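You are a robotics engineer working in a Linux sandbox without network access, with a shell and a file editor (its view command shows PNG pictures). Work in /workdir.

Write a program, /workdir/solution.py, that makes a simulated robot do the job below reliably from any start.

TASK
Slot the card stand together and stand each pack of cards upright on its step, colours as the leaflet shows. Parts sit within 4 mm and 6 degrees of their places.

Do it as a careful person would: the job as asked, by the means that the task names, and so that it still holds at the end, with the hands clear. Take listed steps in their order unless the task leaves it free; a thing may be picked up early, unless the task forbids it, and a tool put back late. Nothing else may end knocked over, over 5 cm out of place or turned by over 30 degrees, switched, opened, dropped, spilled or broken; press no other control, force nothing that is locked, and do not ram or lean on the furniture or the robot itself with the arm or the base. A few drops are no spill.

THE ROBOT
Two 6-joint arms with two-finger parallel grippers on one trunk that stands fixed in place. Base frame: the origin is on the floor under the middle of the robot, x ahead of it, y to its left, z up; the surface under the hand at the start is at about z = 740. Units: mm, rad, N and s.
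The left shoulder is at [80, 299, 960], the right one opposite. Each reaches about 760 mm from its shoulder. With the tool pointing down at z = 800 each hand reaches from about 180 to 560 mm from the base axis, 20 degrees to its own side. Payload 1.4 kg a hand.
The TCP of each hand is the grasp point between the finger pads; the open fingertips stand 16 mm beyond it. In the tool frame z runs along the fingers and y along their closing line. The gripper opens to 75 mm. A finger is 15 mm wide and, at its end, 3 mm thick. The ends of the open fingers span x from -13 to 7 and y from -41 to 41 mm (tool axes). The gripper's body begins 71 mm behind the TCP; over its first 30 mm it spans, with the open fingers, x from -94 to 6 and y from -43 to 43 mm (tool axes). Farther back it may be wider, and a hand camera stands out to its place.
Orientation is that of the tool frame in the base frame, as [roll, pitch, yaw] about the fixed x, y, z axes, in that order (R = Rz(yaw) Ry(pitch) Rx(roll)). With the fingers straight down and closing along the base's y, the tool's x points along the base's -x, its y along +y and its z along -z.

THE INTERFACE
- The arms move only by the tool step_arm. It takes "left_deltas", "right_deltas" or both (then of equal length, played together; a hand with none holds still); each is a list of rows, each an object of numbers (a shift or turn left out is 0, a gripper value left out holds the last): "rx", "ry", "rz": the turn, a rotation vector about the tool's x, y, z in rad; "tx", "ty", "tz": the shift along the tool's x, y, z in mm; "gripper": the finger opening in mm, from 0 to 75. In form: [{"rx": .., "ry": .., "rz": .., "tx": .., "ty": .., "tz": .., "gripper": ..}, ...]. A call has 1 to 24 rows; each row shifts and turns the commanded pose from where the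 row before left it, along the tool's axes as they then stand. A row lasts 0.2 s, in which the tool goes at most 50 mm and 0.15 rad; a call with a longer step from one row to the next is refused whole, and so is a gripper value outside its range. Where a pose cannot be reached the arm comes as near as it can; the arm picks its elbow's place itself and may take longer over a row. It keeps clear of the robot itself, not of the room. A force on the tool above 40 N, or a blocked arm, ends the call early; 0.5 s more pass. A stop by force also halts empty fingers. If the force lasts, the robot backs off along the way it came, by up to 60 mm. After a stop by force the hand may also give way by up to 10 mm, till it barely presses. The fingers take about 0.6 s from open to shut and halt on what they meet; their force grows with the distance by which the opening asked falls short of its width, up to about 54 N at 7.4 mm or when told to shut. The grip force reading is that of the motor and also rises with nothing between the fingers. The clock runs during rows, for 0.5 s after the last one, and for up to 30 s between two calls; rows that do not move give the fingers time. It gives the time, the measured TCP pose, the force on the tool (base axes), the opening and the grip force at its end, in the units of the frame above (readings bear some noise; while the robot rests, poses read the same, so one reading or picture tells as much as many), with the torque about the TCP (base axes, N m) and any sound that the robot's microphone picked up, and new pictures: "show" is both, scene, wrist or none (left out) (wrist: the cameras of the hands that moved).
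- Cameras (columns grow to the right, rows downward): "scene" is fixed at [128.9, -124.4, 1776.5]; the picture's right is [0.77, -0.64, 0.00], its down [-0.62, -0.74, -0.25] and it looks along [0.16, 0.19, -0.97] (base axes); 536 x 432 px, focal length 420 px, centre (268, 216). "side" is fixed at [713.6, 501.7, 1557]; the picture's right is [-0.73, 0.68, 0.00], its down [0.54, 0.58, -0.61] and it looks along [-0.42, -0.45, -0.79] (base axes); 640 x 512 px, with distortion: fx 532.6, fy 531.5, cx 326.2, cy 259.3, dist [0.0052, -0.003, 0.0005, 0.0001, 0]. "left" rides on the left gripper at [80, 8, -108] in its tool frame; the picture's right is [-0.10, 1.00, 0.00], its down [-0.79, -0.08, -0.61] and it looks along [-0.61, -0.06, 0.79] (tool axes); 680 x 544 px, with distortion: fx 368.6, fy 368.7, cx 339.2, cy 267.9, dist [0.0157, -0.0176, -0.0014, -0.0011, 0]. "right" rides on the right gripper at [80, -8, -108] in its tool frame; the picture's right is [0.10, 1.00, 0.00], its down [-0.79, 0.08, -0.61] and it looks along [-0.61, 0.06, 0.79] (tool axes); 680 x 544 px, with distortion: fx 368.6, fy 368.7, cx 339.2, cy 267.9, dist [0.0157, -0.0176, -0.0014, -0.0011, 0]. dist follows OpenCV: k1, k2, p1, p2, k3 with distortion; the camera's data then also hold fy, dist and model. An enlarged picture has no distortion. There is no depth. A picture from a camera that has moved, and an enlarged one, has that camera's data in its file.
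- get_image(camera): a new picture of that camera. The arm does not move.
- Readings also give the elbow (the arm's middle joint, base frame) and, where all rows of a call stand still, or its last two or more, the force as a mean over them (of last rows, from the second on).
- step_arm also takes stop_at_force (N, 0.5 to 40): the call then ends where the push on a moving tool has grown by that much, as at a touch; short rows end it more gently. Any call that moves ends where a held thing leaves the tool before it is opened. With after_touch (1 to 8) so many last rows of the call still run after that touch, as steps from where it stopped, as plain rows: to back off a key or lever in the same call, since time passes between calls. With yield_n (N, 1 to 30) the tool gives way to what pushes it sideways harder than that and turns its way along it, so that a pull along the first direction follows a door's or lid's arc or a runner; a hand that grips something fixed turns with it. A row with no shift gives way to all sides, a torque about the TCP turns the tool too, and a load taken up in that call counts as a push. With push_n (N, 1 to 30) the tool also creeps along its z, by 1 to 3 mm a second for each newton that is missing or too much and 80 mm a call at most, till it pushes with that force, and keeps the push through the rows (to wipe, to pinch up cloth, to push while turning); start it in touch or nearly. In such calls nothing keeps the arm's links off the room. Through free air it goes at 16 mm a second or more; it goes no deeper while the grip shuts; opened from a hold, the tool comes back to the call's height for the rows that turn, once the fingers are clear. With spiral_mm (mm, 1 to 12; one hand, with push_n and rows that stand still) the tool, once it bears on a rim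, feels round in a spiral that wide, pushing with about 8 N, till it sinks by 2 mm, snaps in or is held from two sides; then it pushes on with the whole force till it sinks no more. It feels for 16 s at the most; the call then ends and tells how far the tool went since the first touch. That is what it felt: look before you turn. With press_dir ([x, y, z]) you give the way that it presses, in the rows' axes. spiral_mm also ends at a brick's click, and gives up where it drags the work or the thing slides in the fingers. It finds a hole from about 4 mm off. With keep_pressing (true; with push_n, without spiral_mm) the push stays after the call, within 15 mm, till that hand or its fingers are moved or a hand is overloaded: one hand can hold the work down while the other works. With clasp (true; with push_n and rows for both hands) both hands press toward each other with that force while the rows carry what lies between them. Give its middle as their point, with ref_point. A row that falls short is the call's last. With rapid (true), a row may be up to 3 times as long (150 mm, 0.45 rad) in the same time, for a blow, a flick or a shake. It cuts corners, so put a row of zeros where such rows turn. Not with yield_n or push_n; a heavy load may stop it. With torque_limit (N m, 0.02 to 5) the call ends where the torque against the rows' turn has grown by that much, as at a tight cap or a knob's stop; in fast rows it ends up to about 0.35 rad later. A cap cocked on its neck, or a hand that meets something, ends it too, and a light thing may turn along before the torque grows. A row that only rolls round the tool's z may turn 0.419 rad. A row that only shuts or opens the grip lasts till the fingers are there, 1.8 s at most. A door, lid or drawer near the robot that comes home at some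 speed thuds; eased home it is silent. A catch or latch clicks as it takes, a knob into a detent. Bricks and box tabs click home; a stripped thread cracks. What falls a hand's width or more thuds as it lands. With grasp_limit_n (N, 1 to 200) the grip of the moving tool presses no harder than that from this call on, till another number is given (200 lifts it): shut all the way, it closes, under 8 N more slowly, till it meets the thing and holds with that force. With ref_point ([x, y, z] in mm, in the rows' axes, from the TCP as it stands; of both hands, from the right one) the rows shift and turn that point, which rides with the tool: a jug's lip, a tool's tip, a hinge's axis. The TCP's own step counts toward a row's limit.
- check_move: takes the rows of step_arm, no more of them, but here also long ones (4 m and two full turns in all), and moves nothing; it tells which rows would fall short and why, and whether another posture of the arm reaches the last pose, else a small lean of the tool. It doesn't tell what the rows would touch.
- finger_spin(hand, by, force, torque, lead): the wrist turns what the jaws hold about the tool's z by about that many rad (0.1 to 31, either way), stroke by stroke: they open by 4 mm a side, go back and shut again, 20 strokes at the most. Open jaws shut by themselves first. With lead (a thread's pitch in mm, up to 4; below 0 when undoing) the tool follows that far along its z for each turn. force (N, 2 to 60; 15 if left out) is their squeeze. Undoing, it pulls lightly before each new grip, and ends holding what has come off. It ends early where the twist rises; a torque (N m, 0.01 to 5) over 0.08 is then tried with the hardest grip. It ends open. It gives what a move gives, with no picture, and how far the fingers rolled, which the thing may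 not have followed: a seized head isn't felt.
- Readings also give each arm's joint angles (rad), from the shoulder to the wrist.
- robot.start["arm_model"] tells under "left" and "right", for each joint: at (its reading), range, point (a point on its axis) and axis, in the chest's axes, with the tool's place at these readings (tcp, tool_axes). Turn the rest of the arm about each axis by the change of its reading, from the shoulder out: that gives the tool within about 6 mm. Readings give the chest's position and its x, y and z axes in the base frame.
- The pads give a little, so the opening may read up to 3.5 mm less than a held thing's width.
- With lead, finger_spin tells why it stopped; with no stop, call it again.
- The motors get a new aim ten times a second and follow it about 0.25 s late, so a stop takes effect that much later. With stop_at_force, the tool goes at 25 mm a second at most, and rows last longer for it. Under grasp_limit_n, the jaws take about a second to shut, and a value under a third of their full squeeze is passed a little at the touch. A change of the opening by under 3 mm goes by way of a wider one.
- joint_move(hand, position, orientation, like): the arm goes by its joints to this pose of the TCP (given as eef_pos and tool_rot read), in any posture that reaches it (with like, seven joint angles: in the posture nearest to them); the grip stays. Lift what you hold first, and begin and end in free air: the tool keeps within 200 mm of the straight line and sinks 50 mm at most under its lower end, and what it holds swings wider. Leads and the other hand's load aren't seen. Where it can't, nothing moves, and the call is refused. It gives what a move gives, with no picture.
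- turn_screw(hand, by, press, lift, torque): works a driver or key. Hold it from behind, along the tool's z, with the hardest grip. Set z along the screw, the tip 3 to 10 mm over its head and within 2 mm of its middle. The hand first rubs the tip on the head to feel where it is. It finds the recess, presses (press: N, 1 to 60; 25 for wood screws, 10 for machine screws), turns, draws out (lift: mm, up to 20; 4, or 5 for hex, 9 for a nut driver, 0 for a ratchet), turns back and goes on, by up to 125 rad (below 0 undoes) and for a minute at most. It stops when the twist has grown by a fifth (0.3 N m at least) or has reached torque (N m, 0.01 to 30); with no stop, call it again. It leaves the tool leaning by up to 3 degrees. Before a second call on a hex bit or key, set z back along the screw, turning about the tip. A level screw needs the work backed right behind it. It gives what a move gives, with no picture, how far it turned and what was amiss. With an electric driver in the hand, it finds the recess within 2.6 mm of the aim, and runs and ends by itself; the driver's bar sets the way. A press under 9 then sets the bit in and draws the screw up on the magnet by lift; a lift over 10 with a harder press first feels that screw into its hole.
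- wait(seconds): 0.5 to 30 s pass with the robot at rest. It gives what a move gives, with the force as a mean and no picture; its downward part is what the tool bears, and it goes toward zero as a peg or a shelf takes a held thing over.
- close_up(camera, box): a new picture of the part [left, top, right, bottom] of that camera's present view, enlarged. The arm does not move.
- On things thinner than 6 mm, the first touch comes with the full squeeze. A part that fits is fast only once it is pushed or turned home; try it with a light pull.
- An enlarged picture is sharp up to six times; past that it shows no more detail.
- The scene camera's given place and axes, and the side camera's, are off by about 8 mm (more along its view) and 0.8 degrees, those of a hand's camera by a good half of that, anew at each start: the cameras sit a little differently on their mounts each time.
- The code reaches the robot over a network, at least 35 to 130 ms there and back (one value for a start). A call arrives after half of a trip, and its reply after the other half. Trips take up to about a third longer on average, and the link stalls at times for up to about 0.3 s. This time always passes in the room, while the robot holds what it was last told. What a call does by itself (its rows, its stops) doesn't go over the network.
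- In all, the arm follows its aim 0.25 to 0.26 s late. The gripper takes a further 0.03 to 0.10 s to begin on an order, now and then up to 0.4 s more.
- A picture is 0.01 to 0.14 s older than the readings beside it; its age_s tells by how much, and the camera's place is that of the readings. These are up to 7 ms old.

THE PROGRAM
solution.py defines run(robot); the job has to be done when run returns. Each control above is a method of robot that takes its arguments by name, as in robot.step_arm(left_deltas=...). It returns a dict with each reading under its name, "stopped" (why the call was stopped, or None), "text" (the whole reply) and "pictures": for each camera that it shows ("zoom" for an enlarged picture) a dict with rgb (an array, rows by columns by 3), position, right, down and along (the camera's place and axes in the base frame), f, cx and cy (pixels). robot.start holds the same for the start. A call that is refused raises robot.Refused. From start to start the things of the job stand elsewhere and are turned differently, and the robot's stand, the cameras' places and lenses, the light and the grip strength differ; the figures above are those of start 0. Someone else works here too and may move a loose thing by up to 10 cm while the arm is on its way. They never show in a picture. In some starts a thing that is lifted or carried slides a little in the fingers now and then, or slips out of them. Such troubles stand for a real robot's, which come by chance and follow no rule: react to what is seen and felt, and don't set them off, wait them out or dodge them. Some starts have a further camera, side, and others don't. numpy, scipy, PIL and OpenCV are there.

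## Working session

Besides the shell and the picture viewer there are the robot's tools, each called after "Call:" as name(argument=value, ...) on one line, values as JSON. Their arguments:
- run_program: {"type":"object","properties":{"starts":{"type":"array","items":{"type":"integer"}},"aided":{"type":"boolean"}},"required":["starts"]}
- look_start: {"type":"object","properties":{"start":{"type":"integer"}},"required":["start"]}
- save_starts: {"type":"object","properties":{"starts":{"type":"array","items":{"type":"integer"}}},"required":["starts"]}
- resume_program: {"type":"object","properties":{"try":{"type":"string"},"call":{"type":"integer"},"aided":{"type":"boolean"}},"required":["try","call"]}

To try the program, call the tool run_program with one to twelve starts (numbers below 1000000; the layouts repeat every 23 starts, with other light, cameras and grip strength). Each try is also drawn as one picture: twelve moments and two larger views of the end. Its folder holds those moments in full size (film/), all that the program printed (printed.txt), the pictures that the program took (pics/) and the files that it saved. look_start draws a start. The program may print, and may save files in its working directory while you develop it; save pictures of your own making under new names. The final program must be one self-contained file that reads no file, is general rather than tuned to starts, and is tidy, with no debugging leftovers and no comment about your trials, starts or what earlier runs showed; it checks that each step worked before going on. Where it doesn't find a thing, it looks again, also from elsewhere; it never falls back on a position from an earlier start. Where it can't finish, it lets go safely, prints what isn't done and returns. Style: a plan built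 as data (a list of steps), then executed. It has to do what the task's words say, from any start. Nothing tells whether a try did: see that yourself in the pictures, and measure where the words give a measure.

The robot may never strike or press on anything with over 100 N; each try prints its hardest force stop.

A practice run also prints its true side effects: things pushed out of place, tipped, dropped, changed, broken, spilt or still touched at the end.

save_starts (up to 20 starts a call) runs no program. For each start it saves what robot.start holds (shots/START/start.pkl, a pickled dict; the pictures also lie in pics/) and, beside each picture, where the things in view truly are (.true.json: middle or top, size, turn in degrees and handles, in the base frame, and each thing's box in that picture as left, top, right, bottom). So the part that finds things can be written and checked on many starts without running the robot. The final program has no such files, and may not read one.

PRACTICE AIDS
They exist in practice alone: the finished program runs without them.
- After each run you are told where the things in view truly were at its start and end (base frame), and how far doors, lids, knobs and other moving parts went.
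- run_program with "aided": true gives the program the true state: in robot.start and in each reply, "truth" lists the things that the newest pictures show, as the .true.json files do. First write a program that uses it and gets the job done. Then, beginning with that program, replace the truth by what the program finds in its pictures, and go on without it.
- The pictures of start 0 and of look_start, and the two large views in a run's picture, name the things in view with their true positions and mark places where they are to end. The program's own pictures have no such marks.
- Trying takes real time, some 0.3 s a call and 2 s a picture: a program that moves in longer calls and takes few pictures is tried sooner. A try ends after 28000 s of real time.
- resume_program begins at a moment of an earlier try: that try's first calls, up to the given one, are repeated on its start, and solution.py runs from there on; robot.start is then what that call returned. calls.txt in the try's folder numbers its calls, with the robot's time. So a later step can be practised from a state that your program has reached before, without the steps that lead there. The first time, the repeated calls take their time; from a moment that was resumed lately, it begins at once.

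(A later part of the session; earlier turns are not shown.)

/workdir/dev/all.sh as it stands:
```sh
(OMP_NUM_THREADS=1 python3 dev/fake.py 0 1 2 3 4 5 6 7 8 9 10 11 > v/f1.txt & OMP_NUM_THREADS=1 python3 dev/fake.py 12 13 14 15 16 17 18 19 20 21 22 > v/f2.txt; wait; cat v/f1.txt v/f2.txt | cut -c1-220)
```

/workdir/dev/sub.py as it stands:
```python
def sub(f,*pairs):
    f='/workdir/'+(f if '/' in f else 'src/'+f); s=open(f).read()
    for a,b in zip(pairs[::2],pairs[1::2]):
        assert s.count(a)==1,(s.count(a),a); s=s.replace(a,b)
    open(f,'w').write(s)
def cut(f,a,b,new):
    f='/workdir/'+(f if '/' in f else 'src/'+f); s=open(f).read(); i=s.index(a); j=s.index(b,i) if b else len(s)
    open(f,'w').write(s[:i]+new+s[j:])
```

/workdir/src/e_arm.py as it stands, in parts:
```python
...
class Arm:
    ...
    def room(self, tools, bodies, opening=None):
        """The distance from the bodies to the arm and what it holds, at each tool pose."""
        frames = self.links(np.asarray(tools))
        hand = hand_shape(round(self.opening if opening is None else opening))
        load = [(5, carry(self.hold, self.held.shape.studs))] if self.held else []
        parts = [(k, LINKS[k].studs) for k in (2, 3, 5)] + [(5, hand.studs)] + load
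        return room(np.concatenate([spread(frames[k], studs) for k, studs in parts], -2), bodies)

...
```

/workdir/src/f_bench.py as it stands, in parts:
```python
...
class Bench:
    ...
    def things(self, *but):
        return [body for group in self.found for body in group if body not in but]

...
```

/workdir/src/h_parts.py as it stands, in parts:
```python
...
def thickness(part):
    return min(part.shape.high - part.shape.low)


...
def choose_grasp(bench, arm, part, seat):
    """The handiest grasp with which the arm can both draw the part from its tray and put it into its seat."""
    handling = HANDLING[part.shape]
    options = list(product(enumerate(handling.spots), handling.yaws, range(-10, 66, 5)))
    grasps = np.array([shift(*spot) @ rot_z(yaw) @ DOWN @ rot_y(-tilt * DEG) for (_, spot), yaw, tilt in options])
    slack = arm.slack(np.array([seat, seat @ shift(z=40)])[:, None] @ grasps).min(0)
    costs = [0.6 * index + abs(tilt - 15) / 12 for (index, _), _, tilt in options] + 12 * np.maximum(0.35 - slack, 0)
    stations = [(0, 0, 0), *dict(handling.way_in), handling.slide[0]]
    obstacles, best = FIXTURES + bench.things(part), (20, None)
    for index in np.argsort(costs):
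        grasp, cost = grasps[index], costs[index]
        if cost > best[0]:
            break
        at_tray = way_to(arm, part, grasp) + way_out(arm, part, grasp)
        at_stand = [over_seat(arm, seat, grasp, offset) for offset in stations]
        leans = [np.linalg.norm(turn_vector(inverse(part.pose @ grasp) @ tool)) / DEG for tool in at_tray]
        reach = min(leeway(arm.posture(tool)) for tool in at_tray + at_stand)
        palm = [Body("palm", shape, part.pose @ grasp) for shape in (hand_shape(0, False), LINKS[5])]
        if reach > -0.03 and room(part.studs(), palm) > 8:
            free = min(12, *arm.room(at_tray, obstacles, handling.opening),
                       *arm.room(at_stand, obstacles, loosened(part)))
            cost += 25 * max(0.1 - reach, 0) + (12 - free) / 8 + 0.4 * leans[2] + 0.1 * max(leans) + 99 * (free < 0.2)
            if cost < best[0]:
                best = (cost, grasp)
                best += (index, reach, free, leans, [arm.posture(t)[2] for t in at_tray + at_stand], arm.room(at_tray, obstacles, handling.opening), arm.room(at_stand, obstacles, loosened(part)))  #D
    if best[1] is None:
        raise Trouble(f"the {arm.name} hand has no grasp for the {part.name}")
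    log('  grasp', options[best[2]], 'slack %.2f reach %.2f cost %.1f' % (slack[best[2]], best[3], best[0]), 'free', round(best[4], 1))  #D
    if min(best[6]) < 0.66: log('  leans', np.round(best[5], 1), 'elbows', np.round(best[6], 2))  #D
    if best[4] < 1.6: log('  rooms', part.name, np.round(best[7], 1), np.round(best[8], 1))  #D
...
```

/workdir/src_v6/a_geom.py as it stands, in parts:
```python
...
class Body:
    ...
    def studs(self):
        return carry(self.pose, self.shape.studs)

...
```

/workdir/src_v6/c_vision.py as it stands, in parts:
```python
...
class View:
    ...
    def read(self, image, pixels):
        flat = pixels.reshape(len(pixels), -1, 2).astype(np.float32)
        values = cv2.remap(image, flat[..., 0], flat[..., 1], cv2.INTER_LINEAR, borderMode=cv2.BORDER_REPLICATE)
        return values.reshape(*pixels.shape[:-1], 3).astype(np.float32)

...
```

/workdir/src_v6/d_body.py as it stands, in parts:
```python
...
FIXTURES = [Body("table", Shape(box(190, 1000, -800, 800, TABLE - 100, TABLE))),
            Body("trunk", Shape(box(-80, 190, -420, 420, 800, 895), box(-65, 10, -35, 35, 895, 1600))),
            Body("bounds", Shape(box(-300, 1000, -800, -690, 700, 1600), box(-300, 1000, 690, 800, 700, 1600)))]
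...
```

```bash
cd /workdir && SH=25,-10 FAR=8 bash dev/all.sh
```

```text
0 19s rows 3921 basemoves 2 0/15 0/15 0/15 0/15 0/15 0/15 0/15 0/20 0/15 0/20 0/25 0/30 0/35 min slack/reach/free [0.3, 0.1, 1.7] cost 3.0 maxchecks 103
1 17s rows 4033 basemoves 2 0/15 0/15 0/15 0/15 0/15 0/20 0/30 0/40 0/15 1/10 0/30 0/35 0/45 min slack/reach/free [0.16, 0.05, 1.1] cost 10.4 maxchecks 101
        leans [13.5 12.5  8.   9.  10.  15.5] elbows [0.63 0.64 0.58 0.63 0.65 0.61 1.11 0.84 0.84 0.92]
        rooms pack [33.  25.3  1.1  5.1 14.9 60. ] [ 2.1 60.  47.7 28.4]
2 14s rows 4022 basemoves 2 0/15 0/15 0/15 0/15 0/15 0/15 0/20 0/30 0/15 0/20 0/25 0/35 0/40 min slack/reach/free [0.36, 0.07, 1.7] cost 4.3 maxchecks 105
3 14s rows 3740 basemoves 1 0/15 0/15 0/15 0/15 0/15 0/20 0/30 0/40 0/15 1/10 0/30 0/40 0/45 min slack/reach/free [0.17, 0.05, 1.1] cost 10.1 maxchecks 81
        leans [13.  12.   8.   8.5  9.5 15. ] elbows [0.62 0.63 0.62 0.61 0.63 0.59 1.15 0.86 0.86 0.96]
        rooms pack [33.  25.6  1.1  5.9 15.4 60. ] [ 2.1 60.  47.2 28.4]
4 13s rows 3894 basemoves 1 0/15 0/15 0/15 0/15 0/15 0/20 0/30 0/40 0/25 0/30 0/30 0/40 0/45 min slack/reach/free [0.33, 0.08, 0.3] cost 6.7 maxchecks 70
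        rooms pack [33.2 24.8  0.3  8.  14.8 60. ] [ 1.9 60.  45.6 28.2]
5 20s rows 3823 basemoves 1 0/15 0/15 1/-10 1/-5 1/0 1/10 1/15 0/15 0/15 0/20 0/30 0/35 0/40 min slack/reach/free [0.16, 0.04, 0.6] cost 5.0 maxchecks 77
        rooms slat [32.5 20.7  3.2  9.  18.  60. ] [ 0.6 53.  35.8 21.4 14.1]
        rooms slat [32.7 20.8  6.7  9.1 19.3 60. ] [ 0.7 51.8 35.4 13.3  5.5]
6 14s rows 3754 basemoves 1 0/15 0/15 0/15 0/15 0/15 0/15 0/20 0/30 0/15 0/15 0/20 0/30 0/40 min slack/reach/free [0.33, 0.06, 1.7] cost 3.4 maxchecks 124
7 14s rows 4019 basemoves 1 0/15 0/15 0/15 0/15 0/15 0/20 0/30 0/40 0/15 0/15 0/20 0/30 0/40 min slack/reach/free [0.31, 0.06, 1.7] cost 5.3 maxchecks 217
8 14s rows 3886 basemoves 1 0/15 0/15 0/15 0/15 0/15 0/20 0/30 0/35 0/15 0/20 0/30 0/40 0/45 min slack/reach/free [0.31, 0.07, 1.7] cost 6.7 maxchecks 74
9 16s rows 3895 basemoves 1 0/15 0/15 0/15 0/15 0/15 0/20 1/30 0/35 0/20 0/25 0/30 0/40 0/50 min slack/reach/free [0.29, 0.08, 0.9] cost 6.7 maxchecks 217
        rooms pack [33.2 25.6  0.9  8.7 15.9 60. ] [ 1.8 60.  45.5 28.1]
10 22s rows 4077 basemoves 2 0/15 0/20 0/15 0/15 0/25 0/30 0/40 2/45 0/15 0/10 0/30 0/40 0/40 min slack/reach/free [0.17, 0.05, 1.1] cost 8.7 maxchecks 146
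        rooms pack [33.1 25.8  1.1  5.9 15.9 60. ] [ 2.1 60.  45.7 28.4]
11 16s rows 3744 basemoves 1 0/15 0/15 0/15 0/15 0/15 0/15 0/15 0/25 0/15 0/15 0/20 0/30 0/35 min slack/reach/free [0.32, 0.1, 1.7] cost 2.9 maxchecks 158
12 21s rows 3933 basemoves 1 0/15 0/15 0/15 0/15 0/15 0/15 0/20 0/30 0/15 0/15 0/25 0/35 0/40 min slack/reach/free [0.31, 0.05, 1.8] cost 5.1 maxchecks 91
13 16s rows 3962 basemoves 1 0/15 0/20 0/15 0/15 0/20 0/25 0/35 0/45 0/15 0/15 0/25 0/30 0/35 min slack/reach/free [0.11, 0.05, 1.8] cost 9.5 maxchecks 90
14 14s rows 3733 basemoves 1 0/15 0/15 0/15 0/15 0/15 0/15 0/20 0/30 0/15 0/15 0/25 0/30 0/40 min slack/reach/free [0.36, 0.06, 1.8] cost 3.5 maxchecks 91
15 16s rows 3972 basemoves 1 0/15 0/15 0/15 0/15 0/20 0/25 0/35 0/45 0/15 0/15 0/25 0/35 0/40 min slack/reach/free [0.23, 0.05, 1.8] cost 6.8 maxchecks 102
16 15s rows 4071 basemoves 2 0/15 0/15 0/15 0/15 0/15 0/15 0/20 1/30 0/15 0/15 0/25 0/35 0/40 min slack/reach/free [0.34, 0.07, 1.8] cost 4.2 maxchecks 105
17 14s rows 3827 basemoves 1 0/15 0/15 0/15 0/15 0/15 0/20 0/30 0/40 0/15 0/35 0/30 0/40 0/50 min slack/reach/free [0.34, 0.07, 0.5] cost 7.2 maxchecks 105
        rooms pack [33.3 24.4  0.5  8.1 14.3 60. ] [ 2.2 60.  45.7 28.4]
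18 13s rows 4100 basemoves 2 0/15 0/15 0/15 0/15 0/15 0/15 0/25 0/30 0/15 0/15 0/20 0/30 0/40 min slack/reach/free [0.33, 0.07, 1.7] cost 4.2 maxchecks 132
19 16s rows 3833 basemoves 1 0/15 0/15 0/15 0/15 0/15 0/20 0/25 0/40 0/15 0/15 0/30 0/35 0/45 min slack/reach/free [0.26, 0.05, 1.2] cost 7.5 maxchecks 87
        rooms pack [33.1 26.2  1.2  7.2 16.4 60. ] [ 1.9 60.  45.6 28.2]
20 15s rows 4097 basemoves 2 0/15 0/15 0/15 0/15 0/15 0/15 0/20 1/30 0/15 0/20 0/25 0/30 0/40 min slack/reach/free [0.35, 0.07, 1.7] cost 3.3 maxchecks 227
21 13s rows 3936 basemoves 2 0/15 0/15 0/15 0/15 0/15 0/15 0/15 0/25 0/15 0/20 0/25 0/30 0/35 min slack/reach/free [0.33, 0.09, 1.7] cost 3.1 maxchecks 143
22 16s rows 3718 basemoves 1 0/15 0/15 0/15 0/15 0/15 0/15 0/20 0/30 0/15 0/15 0/25 0/30 0/40 min slack/reach/free [0.34, 0.05, 1.8] cost 4.8 maxchecks 80
```

```bash
cd /workdir && python3 - <<'E'
exec(open('dev/sub.py').read())
sub('h_parts.py',
"""    obstacles, best = FIXTURES + bench.things(part), (20, None)
""","""    obstacles, best = FIXTURES + bench.things(part), (30, None)
""",
"""        if reach > -0.03 and room(part.studs(), palm) > 8:
""","""        if (reach > -0.03 and room(part.studs(), palm) > 8
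                and arm.room(at_tray + at_stand, obstacles, thickness(part) + 2).min() > 0.2):
""","99 * (free < 0.2)","10 * (free < 0.2)")
E
SH=-22,12 FAR=18 bash dev/all.sh | grep -v rooms
```

```text
0 14s rows 3980 basemoves 2 0/15 0/15 0/15 0/15 0/15 0/15 0/20 0/30 0/15 0/20 0/30 0/35 0/45 min slack/reach/free [0.35, 0.07, 1.7] cost 3.6 maxchecks 142
  FAIL stand its pack on step 2 the right hand has no grasp for the pack ['install', 'fetch', 'choose_grasp']
1 13s rows 2899 basemoves 2 0/15 0/15 0/15 0/15 0/15 0/20 0/30 0/40 0/15 min slack/reach/free [0.31, 0.07, 1.9] cost 7.8 maxchecks 114
        leans [14.  12.5  8.   9.5 10.5 15.5] elbows [0.65 0.63 0.52 0.64 0.67 0.68 1.02 0.64 0.68 0.88 0.95]
2 15s rows 4026 basemoves 2 0/15 0/15 0/15 0/15 0/15 0/15 0/20 0/30 0/15 0/20 0/25 0/35 0/40 min slack/reach/free [0.32, 0.07, 1.7] cost 4.4 maxchecks 107
  FAIL stand its pack on step 2 the right hand has no grasp for the pack ['install', 'fetch', 'choose_grasp']
3 15s rows 2627 basemoves 1 0/15 0/15 0/15 0/15 0/15 0/25 0/35 0/45 0/15 min slack/reach/free [0.32, 0.09, 1.9] cost 7.1 maxchecks 66
4 18s rows 3859 basemoves 1 0/15 0/15 0/15 0/15 0/15 0/25 0/30 0/40 0/15 3/10 0/30 0/40 0/50 min slack/reach/free [0.21, -0.01, 1.1] cost 13.0 maxchecks 93
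        leans [15.  14.   8.  10.5 11.  17. ] elbows [0.65 0.66 0.41 0.68 0.65 0.67 1.24 0.94 0.91 1.06]
5 22s rows 3859 basemoves 1 0/15 0/15 1/-10 1/-5 1/5 1/10 1/15 0/15 0/15 0/30 0/30 0/35 0/45 min slack/reach/free [0.1, 0.03, 0.6] cost 6.0 maxchecks 76
6 16s rows 3714 basemoves 1 0/15 0/15 0/15 0/15 0/15 0/20 0/25 0/30 0/15 0/15 0/25 0/35 0/40 min slack/reach/free [0.29, 0.07, 1.8] cost 4.1 maxchecks 190
7 15s rows 3986 basemoves 1 0/15 0/20 0/15 0/15 0/20 0/25 0/35 0/45 0/15 0/15 0/20 0/35 0/40 min slack/reach/free [0.27, 0.08, 1.7] cost 5.6 maxchecks 104
8 15s rows 3923 basemoves 1 0/15 0/15 0/15 0/15 0/15 0/25 0/30 0/40 0/15 1/15 0/30 0/40 0/50 min slack/reach/free [0.3, 0.07, 0.5] cost 8.0 maxchecks 57
        leans [13.5 12.   8.   9.  10.  15. ] elbows [0.65 0.63 0.58 0.64 0.67 0.68 0.98 0.64 0.65 0.83 0.91]
9 16s rows 3934 basemoves 1 0/15 0/15 0/15 0/15 0/15 0/25 0/30 0/40 0/15 1/10 0/30 0/40 0/50 min slack/reach/free [0.19, 0.07, 1.1] cost 9.8 maxchecks 75
        leans [14.  13.   8.   9.5 10.5 16.5] elbows [0.64 0.65 0.54 0.65 0.67 0.68 1.19 0.92 0.89 1.01]
10 16s rows 4057 basemoves 2 0/15 0/25 0/15 0/20 0/25 0/35 0/45 2/50 0/15 0/5 0/30 0/40 0/40 min slack/reach/free [0.13, -0.01, 1.9] cost 11.8 maxchecks 96
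        leans [15. 14.  8. 10. 11. 17.] elbows [0.66 0.66 0.41 0.63 0.65 0.68 1.31 1.05 1.03 1.15]
11 12s rows 3721 basemoves 1 0/15 0/15 0/15 0/15 0/15 0/15 0/25 0/30 0/15 0/15 0/25 0/35 0/40 min slack/reach/free [0.33, 0.08, 1.8] cost 3.3 maxchecks 219
12 16s rows 3982 basemoves 1 0/15 0/15 0/15 0/15 0/15 0/20 0/25 0/35 0/15 0/15 0/25 0/35 0/40 min slack/reach/free [0.33, 0.08, 1.8] cost 4.9 maxchecks 104
13 18s rows 3950 basemoves 1 0/15 0/20 0/15 0/15 0/20 0/30 0/40 0/45 0/15 0/10 0/25 0/30 0/35 min slack/reach/free [0.05, 0.06, 1.5] cost 10.2 maxchecks 88
14 16s rows 3711 basemoves 1 0/15 0/15 0/15 0/15 0/15 0/15 0/25 0/30 0/15 0/20 0/25 0/35 0/40 min slack/reach/free [0.33, 0.07, 1.7] cost 3.6 maxchecks 107
15 20s rows 3958 basemoves 1 0/15 0/20 0/15 0/15 0/20 0/25 0/35 0/45 0/15 0/15 0/30 0/40 0/45 min slack/reach/free [0.29, 0.07, 1.2] cost 7.4 maxchecks 94
16 17s rows 4035 basemoves 2 0/15 0/15 0/15 0/15 0/15 0/15 0/25 0/30 0/15 0/20 0/25 0/35 0/40 min slack/reach/free [0.33, 0.07, 1.7] cost 4.1 maxchecks 87
17 18s rows 3842 basemoves 1 0/15 0/15 0/15 0/15 0/15 0/25 0/35 1/45 0/15 3/-5 0/30 0/40 0/50 min slack/reach/free [-0.0, -0.01, 0.4] cost 16.7 maxchecks 91
        leans [14.  12.5  8.   9.5 10.5 15. ] elbows [0.65 0.63 0.51 0.64 0.67 0.65 0.97 0.64 0.65 0.82 0.89]
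        leans [14.  13.   8.   9.5 10.5 16.5] elbows [0.64 0.65 0.53 0.65 0.67 0.7  1.5  1.15 1.24 1.36]
18 15s rows 4052 basemoves 2 0/15 0/15 0/15 0/15 0/15 0/20 0/25 0/35 0/15 0/15 0/25 0/35 0/45 min slack/reach/free [0.36, 0.08, 1.8] cost 4.3 maxchecks 133
19 17s rows 3798 basemoves 1 0/15 0/15 0/15 0/15 0/15 0/20 0/30 0/40 0/15 1/10 0/30 0/40 0/45 min slack/reach/free [0.15, 0.07, 1.1] cost 10.1 maxchecks 93
        leans [14.  12.5  8.   9.5 10.5 15.5] elbows [0.65 0.63 0.52 0.64 0.67 0.68 1.04 0.64 0.72 0.9  0.97]
20 13s rows 4070 basemoves 2 0/15 0/15 0/15 0/15 0/15 0/20 0/25 0/35 0/15 0/15 0/25 0/35 0/40 min slack/reach/free [0.34, 0.07, 1.8] cost 4.2 maxchecks 81
21 14s rows 3908 basemoves 2 0/15 0/15 0/15 0/15 0/15 0/15 0/20 0/30 0/15 0/25 0/30 0/35 0/45 min slack/reach/free [0.34, 0.07, 1.8] cost 3.6 maxchecks 98
22 13s rows 3750 basemoves 1 0/15 0/15 0/15 0/15 0/15 0/20 0/25 0/35 0/15 0/15 0/25 0/35 0/40 min slack/reach/free [0.34, 0.07, 1.8] cost 4.7 maxchecks 206
```

```bash
cd /workdir && grep -h "TRUE move" runs/*/log.txt | sed 's/.*TRUE move //; s/ \[.*//' | sort | uniq -c | sort -rn | head -30; echo; grep -H "is not where" runs/*/printed.txt | cut -c1-150 | uniq | tail -40; grep -H "TRUE move.*tray" runs/*/log.txt | cut -c1-200 | head -20
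```

```text
    375 card stand base
      5 slat tray
      4 card pack tray

runs/017_start50/printed.txt:While trying to stand its pack on step 5: the pack tray is not where it should be
runs/017_start51/printed.txt:While trying to set out the base: the base is not where it should be
runs/017_start51/printed.txt:While trying to stand its pack on step 5: the base is not where it should be
runs/017_start51/printed.txt:Stopped because the base is not where it should be. Not done: stand its pack on step 5; see that all is in place; draw th
runs/017_start56/printed.txt:While trying to stand its pack on step 2: the pack tray is not where it should be
runs/022_start20/printed.txt:While trying to find the things and read the leaflet: the base is not where it should be
runs/024_start74/printed.txt:While trying to slot in slat 6: the base is not where it should be
runs/024_start83/printed.txt:While trying to slot in cheek 1: the base is not where it should be
runs/027_start107/printed.txt:While trying to slot in slat 6: the slat is not where it should be
runs/027_start99/printed.txt:While trying to stand its pack on step 3: the base is not where it should be
runs/030_start13/printed.txt:While trying to slot in cheek 2: the base is not where it should be
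runs/030_start13/printed.txt:While trying to stand its pack on step 2: the pack is not where it should be
runs/030_start14/printed.txt:While trying to slot in cheek 2: the base is not where it should be
runs/030_start14/printed.txt:While trying to stand its pack on step 2: the base is not where it should be
runs/030_start20/printed.txt:While trying to slot in cheek 2: the base is not where it should be
runs/030_start20/printed.txt:While trying to slot in slat 1: the base is not where it should be
runs/030_start4/printed.txt:While trying to slot in cheek 2: the base is not where it should be
runs/030_start4/printed.txt:While trying to stand its pack on step 4: the base is not where it should be
runs/031_start4/printed.txt:While trying to slot in slat 1: the base is not where it should be
runs/031_start9/printed.txt:While trying to slot in slat 1: the base is not where it should be
runs/031_start9/printed.txt:While trying to stand its pack on step 2: the pack is not where it should be
runs/031_start9/printed.txt:While trying to stand its pack on step 2: the base is not where it should be
runs/031_start9/printed.txt:Stopped because the base is not where it should be. Not done: stand its pack on step 2; stand its pack on step 3; stand it
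runs/034_start1/printed.txt:While trying to stand its pack on step 4: the base is not where it should be
runs/016_start1/log.txt:[395 974s 2300s] TRUE move card pack tray [ 513. -234.  756.  -78.] [ 510. -234.  756.  -78.]
runs/029_start1/log.txt:[482 1112s 782s] TRUE move card pack tray [ 513. -234.  756.  -78.] [ 510. -234.  756.  -78.]
runs/029_start11/log.txt:[307 664s 460s] TRUE move slat tray [400. 305. 756. -90.] [403. 305. 756. -90.]
runs/029_start11/log.txt:[354 783s 521s] TRUE move slat tray [403. 305. 756. -90.] [406. 305. 756. -90.]
runs/029_start8/log.txt:[300 656s 472s] TRUE move slat tray [496. 269. 756. -95.] [500. 268. 756. -94.]
runs/031_start10/log.txt:[567 1287s 806s] TRUE move card pack tray [ 510. -375.  756.  -92.] [ 507. -374.  756.  -91.]
runs/031_start13/log.txt:[304 631s 412s] TRUE move slat tray [500. 166. 756. -90.] [497. 165. 756. -90.]
runs/031_start4/log.txt:[250 552s 359s] TRUE move slat tray [495. 256. 756. -83.] [496. 289. 756. -95.]
runs/034_start1/log.txt:[585 1401s 898s] TRUE move card pack tray [ 513. -234.  756.  -78.] [ 509. -234.  758.  -78.]
```

```bash
cd /workdir && grep -n -B22 -A8 "TRUE move slat tray" runs/031_start4/log.txt | cut -c1-190; cat dev/x11.py | head -50
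```

```text
244-[235 514s 336s]    viewpoint left 136 55 380 0
245-[235 514s 336s]    travel left via 0 checks 0 ends [42.59 60.  ] goal [-0.77  0.13  1.52  1.31  0.   -0.15] 32
246-[237 516s 338s]    shot 66 [0.72] [430 311]
247-[237 516s 338s]    located left moved [ 0.59  2.12  2.38  0.52 -0.31  0.43] prior [3.37 3.15 2.82 0.61 0.65 0.63] [0.72]
248-[237 516s 338s]    travel left via 0 checks 0 ends [60. 60.] goal [ 0.84 -0.25  1.84  1.25  0.11  0.28] 32
249-[238 520s 339s]    shot 67 [0.48 0.49 0.79] [84 66]
250-[238 520s 339s]    viewpoint right 219 32 340 0
251-[238 520s 339s]    travel right via 0 checks 0 ends [60. 60.] goal [ 0.92 -0.47  2.2   0.75  0.09  0.3 ] 32
252-[240 524s 342s]    shot 68 [0.65 0.64 0.64 0.65] [438 283]
253-[240 524s 342s]    located right moved [-1.69  1.33 -1.73  0.07  0.22  0.09] prior [3.13 3.04 2.46 0.56 0.59 0.68] [0.65]
254-[241 524s 344s]    shot 69 [0.71 0.69 0.72 0.65] [566 366 246 241]
255-[241 524s 344s]   watch [-0.66  1.18  9.52  4.82 -0.89  0.72] F [0.8 0.2 0.2]
256-[241 524s 345s]    travel left via 1 checks 40 ends [60.   30.05] goal [-0.83  0.66  1.27  1.11  0.1   0.68] 32
257-[243 531s 348s]    shot 70 [0.76] [730 552 100 100]
258-[243 531s 348s]    located left moved [ 4.16  1.37  0.65  0.05 -0.68  0.12] prior [4.38 4.24 4.17 0.91 0.93 0.77] [0.76 1.  ]
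259-[245 539s 350s]    settle left 0.52 sag [ 2.69 -1.37  2.1   0.28 -0.54  1.66]
260-[246 539s 351s]    shot 71 [0.81] [764 619 105  96]
261-[246 539s 351s]    located left moved [ 2.24 -0.9   0.34 -0.2  -0.62  0.27] prior [3.24 3.3  2.71 0.6  0.6  0.67] [0.81 0.91]
262-[248 547s 354s]    settle left 1.26 sag [ 3.4  -1.83  2.79  1.01 -0.36  1.22]
263-[249 549s 355s]   gripped 4.9 q [-0.83  0.74  1.42  0.89  0.09  0.68]
264-[249 549s 355s]    travel left via 1 checks 21 ends [ 0.   31.93] goal [-0.8   0.56  1.41  1.03  0.17  0.72] 32
265-[250 552s 359s] TRUE move card stand base [408.   0. 749. -89.] [345.  37. 749. -79.]
266:[250 552s 359s] TRUE move slat tray [495. 256. 756. -83.] [496. 289. 756. -95.]
267-[251 552s 360s]    shot 72 [0.12 0.11 0.11 0.12] [520  61 167 156]
268-[251 552s 360s] TROUBLE the slat or the stand is not seen where it should be
269-[251 552s 360s]    viewpoint right 220 32 340 0
270-[251 552s 360s]    travel right via 0 checks 0 ends [60. 60.] goal [ 0.92 -0.49  2.22  0.75  0.07  0.28] 32
271-[253 554s 363s]    shot 73 [0.19 0.21 0.19 0.2 ] [419  82]
272-[253 554s 363s]    located right moved [ 1.05 -2.51 -2.07 -0.09  0.17 -0.17] prior [3.13 3.04 2.46 0.56 0.59 0.69] [0.21]
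273-[253 554s 363s] TROUBLE the base is not where it should be
274-[253 554s 364s]    travel left via 1 checks 23 ends [34.62 60.  ] goal [ 0.84 -0.21  1.64  1.41  0.11  0.28] 32

_r11 = run
def run(robot):
    global fetch, insert, rests_within
    ofetch, oins, orest, done = fetch, insert, rests_within, set()
    mode = int(abs(robot.start['left_eef_pos'][0]) * 10) % 3
    log('MODE', mode)
    def drop(arm, why):
        log('INJECT', why); body = arm.unload(); arm.let_go(loosened(body)); raise Slipped(body)
    def number(bench, part): return [j[1] for j in bench.jobs[part.shape]].index(part)
    def fe(bench, arm, part, grasp):
        if number(bench, part) == {CHEEK: 0, SLAT: 2, PACK: 0}[part.shape] and part not in done:
            done.add(part)
            def glide(tool, stride): del arm.glide; arm.glide(shift(z=8) @ arm.tool()); drop(arm, 'holder')
            arm.glide = glide
        ofetch(bench, arm, part, grasp)
    def ins(bench, arm, part, seat):
        if number(bench, part) in {CHEEK: [1], SLAT: [0, 5], PACK: [1, 4]}[part.shape] and part not in done:
            done.add(part)
            def press(*a): del arm.press; drop(arm, 'seat')
            def glide(tool, stride): del arm.glide; arm.glide(tool, stride); drop(arm, 'mouth')
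            if mode: arm.press = press
            else: arm.glide = glide
        oins(bench, arm, part, seat)
    def rest(bench, arm, part, seat, sideways):
        r = orest(bench, arm, part, seat, sideways)
        if not arm.held and number(bench, part) in {CHEEK: [0], SLAT: [1, 4], PACK: [2, 3]}[part.shape] and (part, 1) not in done:
            done.add((part, 1)); log('INJECT again'); return False
        return r
    fetch, insert, rests_within = fe, ins, rest
    _r11(robot)
```

```bash
cd /workdir && python3 dev/build.py final && awk 'length>120{print FILENAME": "FNR": "length}' solution.py; grep -n -i -E "log\(|SIX|#D|debug|trial|open\(" solution.py; python3 -m pyflakes solution.py 2>&1 | head; cat src/c_vision.py | grep -v '#D$'
```

```text
1746 lines
81:    """Shift and turn of a pose as six numbers."""
85:def untwist(six):
86:    return pose(turn(six[3:]), six[:3])
342:        self.tone = 70 * np.log(cv2.GaussianBlur(self.rgb.astype(np.float32), (0, 0), 0.6) + 25)
431:        """How the samples' pixels move with the six numbers of each play."""
python3.13: No module named pyflakes


# ---------------------------------------------------------------- fitting shapes to pictures

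CLEAR_MATCH, SURE_MATCH, GOOD_MATCH, FAIR_MATCH = 0.84, 0.72, 0.64, 0.48


class View:
    """An undistorted picture with the pose of its camera. Riders are bodies in the camera's frame that block it."""
    BINS = 8

    def __init__(self, picture):
        self.rgb = np.ascontiguousarray(picture["rgb"], np.uint8)
        self.focal = np.array([picture["f"], picture.get("fy", picture["f"])], float)
        self.centre = np.array([picture["cx"], picture["cy"]], float) - 0.5
        if picture.get("dist") is not None:
            lens = np.array([[self.focal[0], 0, self.centre[0]], [0, self.focal[1], self.centre[1]], [0, 0, 1]])
            self.rgb = cv2.undistort(self.rgb, lens, np.array(picture["dist"], float))
        axes = np.column_stack([picture["right"], picture["down"], picture["along"]])
        self.given = pose(Rotation.from_matrix(axes).as_matrix(), picture["position"])
        self.pose = self.given.copy()
        self.size = np.array(self.rgb.shape[1::-1])
        self.tone = 70 * np.log(cv2.GaussianBlur(self.rgb.astype(np.float32), (0, 0), 0.6) + 25)
        self.riders = []
        self.maps = {}

    def project(self, points):
        local = carry(inverse(self.pose), points)
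        return self.centre + self.focal * local[..., :2] / np.maximum(local[..., 2:], 1.0)

    def inside(self, pixels, border=4):
        return np.all((pixels > border) & (pixels < self.size - 1 - border), -1)

    def shows(self, points, bodies):
        """The indices of those points that lie in the picture and that none of the bodies hides."""
        local = carry(inverse(self.pose), points)
        keep = np.flatnonzero(self.inside(self.project(points)) & (local[:, 2] > 20))
        for body in self.riders:
            keep = keep[~body.hides(np.zeros(3), local[keep])]
        for body in bodies:
            keep = keep[~body.hides(self.pose[:3, 3], points[keep])]
        return keep

    def slopes(self, points):
        """How the points' pixels move as the points move."""
        local = carry(inverse(self.pose), points)
        slope = np.zeros((len(points), 2, 3))
        slope[:, 0, 0], slope[:, 1, 1] = self.focal[0], self.focal[1]
        slope[:, :, 2] = -self.focal * local[:, :2] / local[:, 2:]
        return slope / local[:, 2, None, None] @ self.pose[:3, :3].T

    def read(self, image, pixels):
        flat = pixels.reshape(len(pixels), -1, 2).astype(np.float32)
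        values = cv2.remap(image, flat[..., 0], flat[..., 1], cv2.INTER_LINEAR, borderMode=cv2.BORDER_REPLICATE)
        return values.reshape(*pixels.shape[:-1], 3).astype(np.float32)

    def edge_maps(self, blur):
        """For each edge direction, how near each pixel is to a clear edge that runs that way, up to 100."""
        if 0 not in self.maps:
            smooth = cv2.GaussianBlur(self.tone, (0, 0), 0.8)
            across, down = cv2.Sobel(smooth, cv2.CV_32F, 1, 0) / 8, cv2.Sobel(smooth, cv2.CV_32F, 0, 1) / 8
            uu, vv, uv = (across * across).sum(2), (down * down).sum(2), (across * down).sum(2)
            power, self.maps[0] = uu + vv + 1e-6, []
            for angle in np.linspace(0, 2 * np.pi, self.BINS, endpoint=False, dtype=np.float32):
                agreement = np.clip(((uu - vv) * np.cos(angle) + 2 * uv * np.sin(angle)) / power, 0, 1)
                self.maps[0].append(np.round(100 * power / (power + 10) * agreement ** 3).astype(np.uint8))
        if blur not in self.maps:
            disc = cv2.getStructuringElement(cv2.MORPH_ELLIPSE, (2 * blur - 1,) * 2)
            wide = [cv2.GaussianBlur(cv2.dilate(m, disc), (0, 0), 0.6 * blur) for m in self.maps[0]]
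            self.maps[blur] = np.stack([(m - 0.6 * cv2.blur(m, (8 * blur + 9,) * 2)).astype(np.int8) for m in wide])
        return self.maps[blur]


class Samples:
    """Points on those edges of some bodies that a view shows."""

    def __init__(self, view, bodies, others=(), spacing=5.0):
        eye = view.pose[:3, 3]
        points, ways, owners, printed = [], [], [], []
        for index, body in enumerate(bodies):
            edges = body.shape.edges
            sight = unit(carry(inverse(body.pose), eye) - (edges[:, 0] + edges[:, 1]) / 2)
            flat = ~edges[:, 3].any(1)
            facing = np.einsum("ekj,ej->ek", edges[:, 2:], sight).max(1) > np.where(flat, 0.3, 0.02)
            start, end = carry(body.pose, edges[:, 0]), carry(body.pose, edges[:, 1])
            length = np.minimum(np.linalg.norm(view.project(end) - view.project(start), axis=1), 900)
            count = np.where(facing & (length > 4), np.ceil((length / spacing) ** 0.9), 0).astype(int)
            edge = np.repeat(np.arange(len(edges)), count)
            share = (np.arange(count.sum()) - np.repeat(np.cumsum(count) - count, count) + 1) / (count[edge] + 1)
            points.append(start[edge] + (end - start)[edge] * share[:, None])
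            ways.append(unit(end - start)[edge])
            owners.append(np.full(len(edge), index))
            printed.append(flat[edge])
        points = np.concatenate(points)
        keep = view.shows(points, (*bodies, *others))
        self.view, self.bodies = view, bodies
        self.owner, self.printed = np.concatenate(owners)[keep], np.concatenate(printed)[keep]
        points, ways = points[keep], np.concatenate(ways)[keep]
        self.pixel = view.project(points)
        self.along = unit(view.project(points + 0.1 * ways) - self.pixel)
        self.normal = self.along[:, ::-1] * (1, -1)
        self.bins = np.round(np.arctan2(*self.normal.T[::-1]) / np.pi * View.BINS).astype(int) % View.BINS
        back = np.array([inverse(body.pose) for body in bodies])[self.owner]
        self.local = np.einsum("nij,nj->ni", back[:, :3, :3], points) + back[:, :3, 3]
        self.offset = self.strength = np.zeros((0, 4))

    def points(self):
        frames = np.array([body.pose for body in self.bodies])[self.owner]
        return np.einsum("nij,nj->ni", frames[:, :3, :3], self.local) + frames[:, :3, 3]

    def slopes(self, plays):
        """How the samples' pixels move with the six numbers of each play."""
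        points = self.points()
        slope = self.view.slopes(points)
        blocks = []
        for play in plays:
            sign = np.array([body in play.members for body in self.bodies], float) - (self.view in play.members)
            axes = play.frame[:3, :3]
            swing = np.cross(axes.T[None], (points - play.frame[:3, 3])[:, None]).transpose(0, 2, 1)
            blocks.append(np.concatenate([slope @ axes, slope @ swing], 2) * sign[self.owner, None, None] * play.sigma)
        return np.concatenate(blocks, 2)

    def seek(self, reach):
        """Find the clearest steps in colour, or light lines, across each sample, up to reach pixels from it."""
        def change(level):
            line = np.maximum(level[:, 2:-2] - np.maximum(level[:, :-4], level[:, 4:]), 0)
            return np.linalg.norm(np.where(self.printed[:, None, None], line, level[:, 3:-1] - level[:, 1:-3]), axis=2)

        if not len(self.pixel):
            return
        steps = np.arange(-reach - 3, reach + 4)
        grid = (self.pixel[:, None, None] + steps[None, :, None, None] * self.normal[:, None, None]
                + np.array([-1.5, 0, 1.5])[None, None, :, None] * self.along[:, None, None])
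        tone = self.view.read(self.view.tone, grid).mean(2)
        contrast, step = change(tone)[:, 1:-1] / 2, change(np.exp(tone / 70))
        before, here, after = step[:, :-2], step[:, 1:-1], step[:, 2:]
        strength = np.where((here > before) & (here >= after), contrast ** 3 / (contrast ** 3 + 25), 0)
        offset = steps[3:-3] + np.clip(0.5 * (before - after) / np.minimum(before - 2 * here + after, -1e-6), -1, 1)
        best = np.argsort(-strength * (1 - 0.4 * np.abs(offset) / reach), 1)[:, :4]
        self.offset, self.strength = np.take_along_axis(offset, best, 1), np.take_along_axis(strength, best, 1)

    def misses(self, width):
        """Each sample's distance in pixels to its likeliest edge, and the trust put in that edge."""
        gap = self.offset - np.sum((self.view.project(self.points()) - self.pixel) * self.normal, 1)[:, None]
        like = self.strength * np.exp(-0.5 * (gap / width) ** 2)
        total = like.sum(1) + 1e-12
        return (like * gap).sum(1) / total, total / (total + 0.25)


class Play:
    """Bodies or views that may move as one, by about so many mm and degrees along the axes of a frame."""

    def __init__(self, members, frame, mm, degrees):
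        self.members, self.frame = list(members), untwist(twist(frame))
        self.sigma = np.r_[np.broadcast_to(mm, 3), np.broadcast_to(degrees, 3) * DEG]
        self.used = np.zeros(6)
        self.doubt = self.sigma.copy()

    def move(self, amount):
        self.used += amount
        change = self.frame @ untwist(amount * self.sigma) @ inverse(self.frame)
        for member in self.members:
            member.pose = change @ member.pose


def sweep(view, bodies, places, yaws, count=4):
    """Try the bodies, as one, at every place and yaw on the table. Gives the likeliest moves, the best first."""
    home = inverse(shift(*bodies[0].pose[:2, 3]) @ rot_z(yaw_of(bodies[0].pose)))
    middle, maps, scores = places.mean(0), view.edge_maps(3), []
    offsets = ((places - middle) @ view.pose[:3, :3]).astype(np.float32)
    for yaw in yaws:
        samples = Samples(view, [Body(b.name, b.shape, shift(*middle) @ rot_z(yaw) @ home @ b.pose) for b in bodies])
        pick = RANDOM.permutation(len(samples.pixel))[:160]
        x, y, z = carry(inverse(view.pose), samples.points()[pick]).astype(np.float32).T[:, None] + offsets.T[..., None]
        columns, rows = [np.clip(np.float32(c + 0.5) + np.float32(f) * along / z, 0, n - 1).astype(np.int32)
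                         for along, c, f, n in zip((x, y), view.centre, view.focal, view.size)]
        scores.append(maps[samples.bins[pick], rows, columns].sum(1) / max(len(pick), 40))
    scores, moves = np.array(scores), []
    for _ in range(count):
        turned, placed = np.unravel_index(scores.argmax(), scores.shape)
        moves.append(shift(*places[placed]) @ rot_z(yaws[turned]) @ home)
        scores[np.ix_(np.abs(yaws - yaws[turned]) < 0.2, np.linalg.norm(places - places[placed], axis=1) < 20)] = -1
    return moves


def search(views, bodies, play, others=(), scale=1.0):
    """Move a play, by up to some multiple of its size, to where the bodies' edges best meet those in the views."""
    sets = []
    for view in views:
        samples = Samples(view, bodies, others, 7.0)
        pick = RANDOM.permutation(len(samples.pixel))[:450]
        if len(pick) > 10:
            sets.append((view, samples.pixel[pick], samples.bins[pick], scale * samples.slopes([play])[pick]))
    if not sets:
        return
    slopes = np.concatenate([entry[3] for entry in sets]).reshape(-1, 6)
    power, axes = np.linalg.eigh(2 * slopes.T @ slopes / len(slopes))
    pixels_per_sigma = np.sqrt(np.maximum(power, 1e-9))

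    def score(amounts, blur):
        total = 0
        for view, pixel, bins, slope in sets:
            at = (pixel.ravel() + 0.5 + amounts @ slope.reshape(-1, 6).T).astype(np.int32)
            total = total + view.edge_maps(blur)[bins, np.clip(at[:, 1::2], 0, view.size[1] - 1),
                                                 np.clip(at[:, ::2], 0, view.size[0] - 1)].sum(1)
        return 2 * total / len(slopes) - 0.3 * np.sum(amounts ** 2, 1)

    def distinct(amounts, scores, apart, count):
        left, chosen = amounts[np.argsort(-scores)[:600]], []
        while len(left) and len(chosen) < count:
            chosen.append(left[0])
            left = left[np.linalg.norm((left - left[0]) @ axes * pixels_per_sigma, axis=1) > apart]
        return np.array(chosen)

    blurs = [b for b in (8, 4) if b < pixels_per_sigma.max() / 3] + [2]
    amounts = np.r_[np.zeros((1, 6)), RANDOM.normal(size=(4000, 6)) * RANDOM.uniform(0.4, 1.3, (4000, 1))]
    best = distinct(amounts, score(amounts, blurs[0]), 1.5 * blurs[0], 16)
    for blur in blurs:
        for size in (0.8, 0.6, 0.4, 0.3):
            stride = np.minimum(size * blur / pixels_per_sigma, 0.5)
            tries = best[:, None] + RANDOM.normal(size=(len(best), 40, 6)) * stride @ axes.T
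            tries[:, 0] = best
            scores = score(tries.reshape(-1, 6), blur).reshape(len(best), -1)
            best, top = tries[np.arange(len(best)), scores.argmax(1)], scores.max(1)
        best = distinct(best, top, 0.7 * blur, 8)
    play.move(scale * best[0])


def fit(views, bodies, plays, others=(), widths=(2.5, 1.2, 0.7)):
    """Draw the bodies' edges onto the edges in the views. Gives each body's samples in all and those that match."""
    count = 6 * len(plays)
    for width in widths:
        sets = [Samples(view, bodies, others) for view in views]
        for samples in sets:
            samples.seek(int(2.5 * width + 2))
        slopes = np.concatenate([np.einsum("ni,nij->nj", s.normal, s.slopes(plays)) for s in sets])
        for narrowing in (1.0, 1.0, 0.85, 0.85, 0.7, 0.7):
            gap, trust = np.concatenate([samples.misses(width * narrowing) for samples in sets], 1)
            weighted = slopes.T * trust / (0.6 + 0.6 * width) ** 2
            firmness = weighted @ slopes + np.eye(count)
            step = np.linalg.solve(firmness, weighted @ gap - np.concatenate([play.used for play in plays]))
            for play, amount in zip(plays, step.reshape(-1, 6)):
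                play.move(1.3 * amount)
    for play, doubt in zip(plays, np.sqrt(np.diag(np.linalg.inv(firmness))).reshape(-1, 6)):
        play.doubt = doubt * play.sigma
    owner = np.concatenate([samples.owner for samples in sets])
    met = np.concatenate([samples.misses(0.8)[1] > 0.5 for samples in sets])
    return {body: np.array([np.sum(owner == k), np.sum(met[owner == k])]) for k, body in enumerate(bodies)}


def match(views, bodies, loose, tight=(), others=(), judged=None, least=40):
    """Search over the loose plays, then fit all plays; widen the search while the result is poor.

    Gives the share of matching edge samples for each of the judged sets of bodies, out of a least number.
    """
    movers, plays = [*views, *bodies], [*loose, *tight]
    home, results = poses(movers), []
    for scale in (1.0, 0.6, 1.6, 2.5):
        put(movers, home)
        for play in plays:
            play.used = np.zeros(6)
        for play in loose:
            sought = [body for body in bodies if body in play.members] or bodies
            for narrowing in (1.0, 0.3):
                search(views, sought, play, [*others, *(b for b in bodies if b not in sought)], scale * narrowing)
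        counts = fit(views, bodies, plays, others)
        totals = [sum(counts[body] for body in group) for group in judged or [bodies]]
        shares = [matched / max(samples, least) for samples, matched in totals]
        results.append((shares, poses(movers)))
        if min(shares) > SURE_MATCH:
            break
    shares, frames = max(results, key=lambda result: sum(result[0]))
    put(movers, frames)
    return shares


def colour(views, points, bodies):
    """The middling colour of those points that the views show, as its difference from grey."""
    seen = [view.read(view.tone, view.project(points[shown]))
            for view in views for shown in [view.shows(points, bodies)] if len(shown)]
    tone = np.median(np.concatenate(seen), 0) if seen else np.zeros(3)
    return tone - tone.mean()
```

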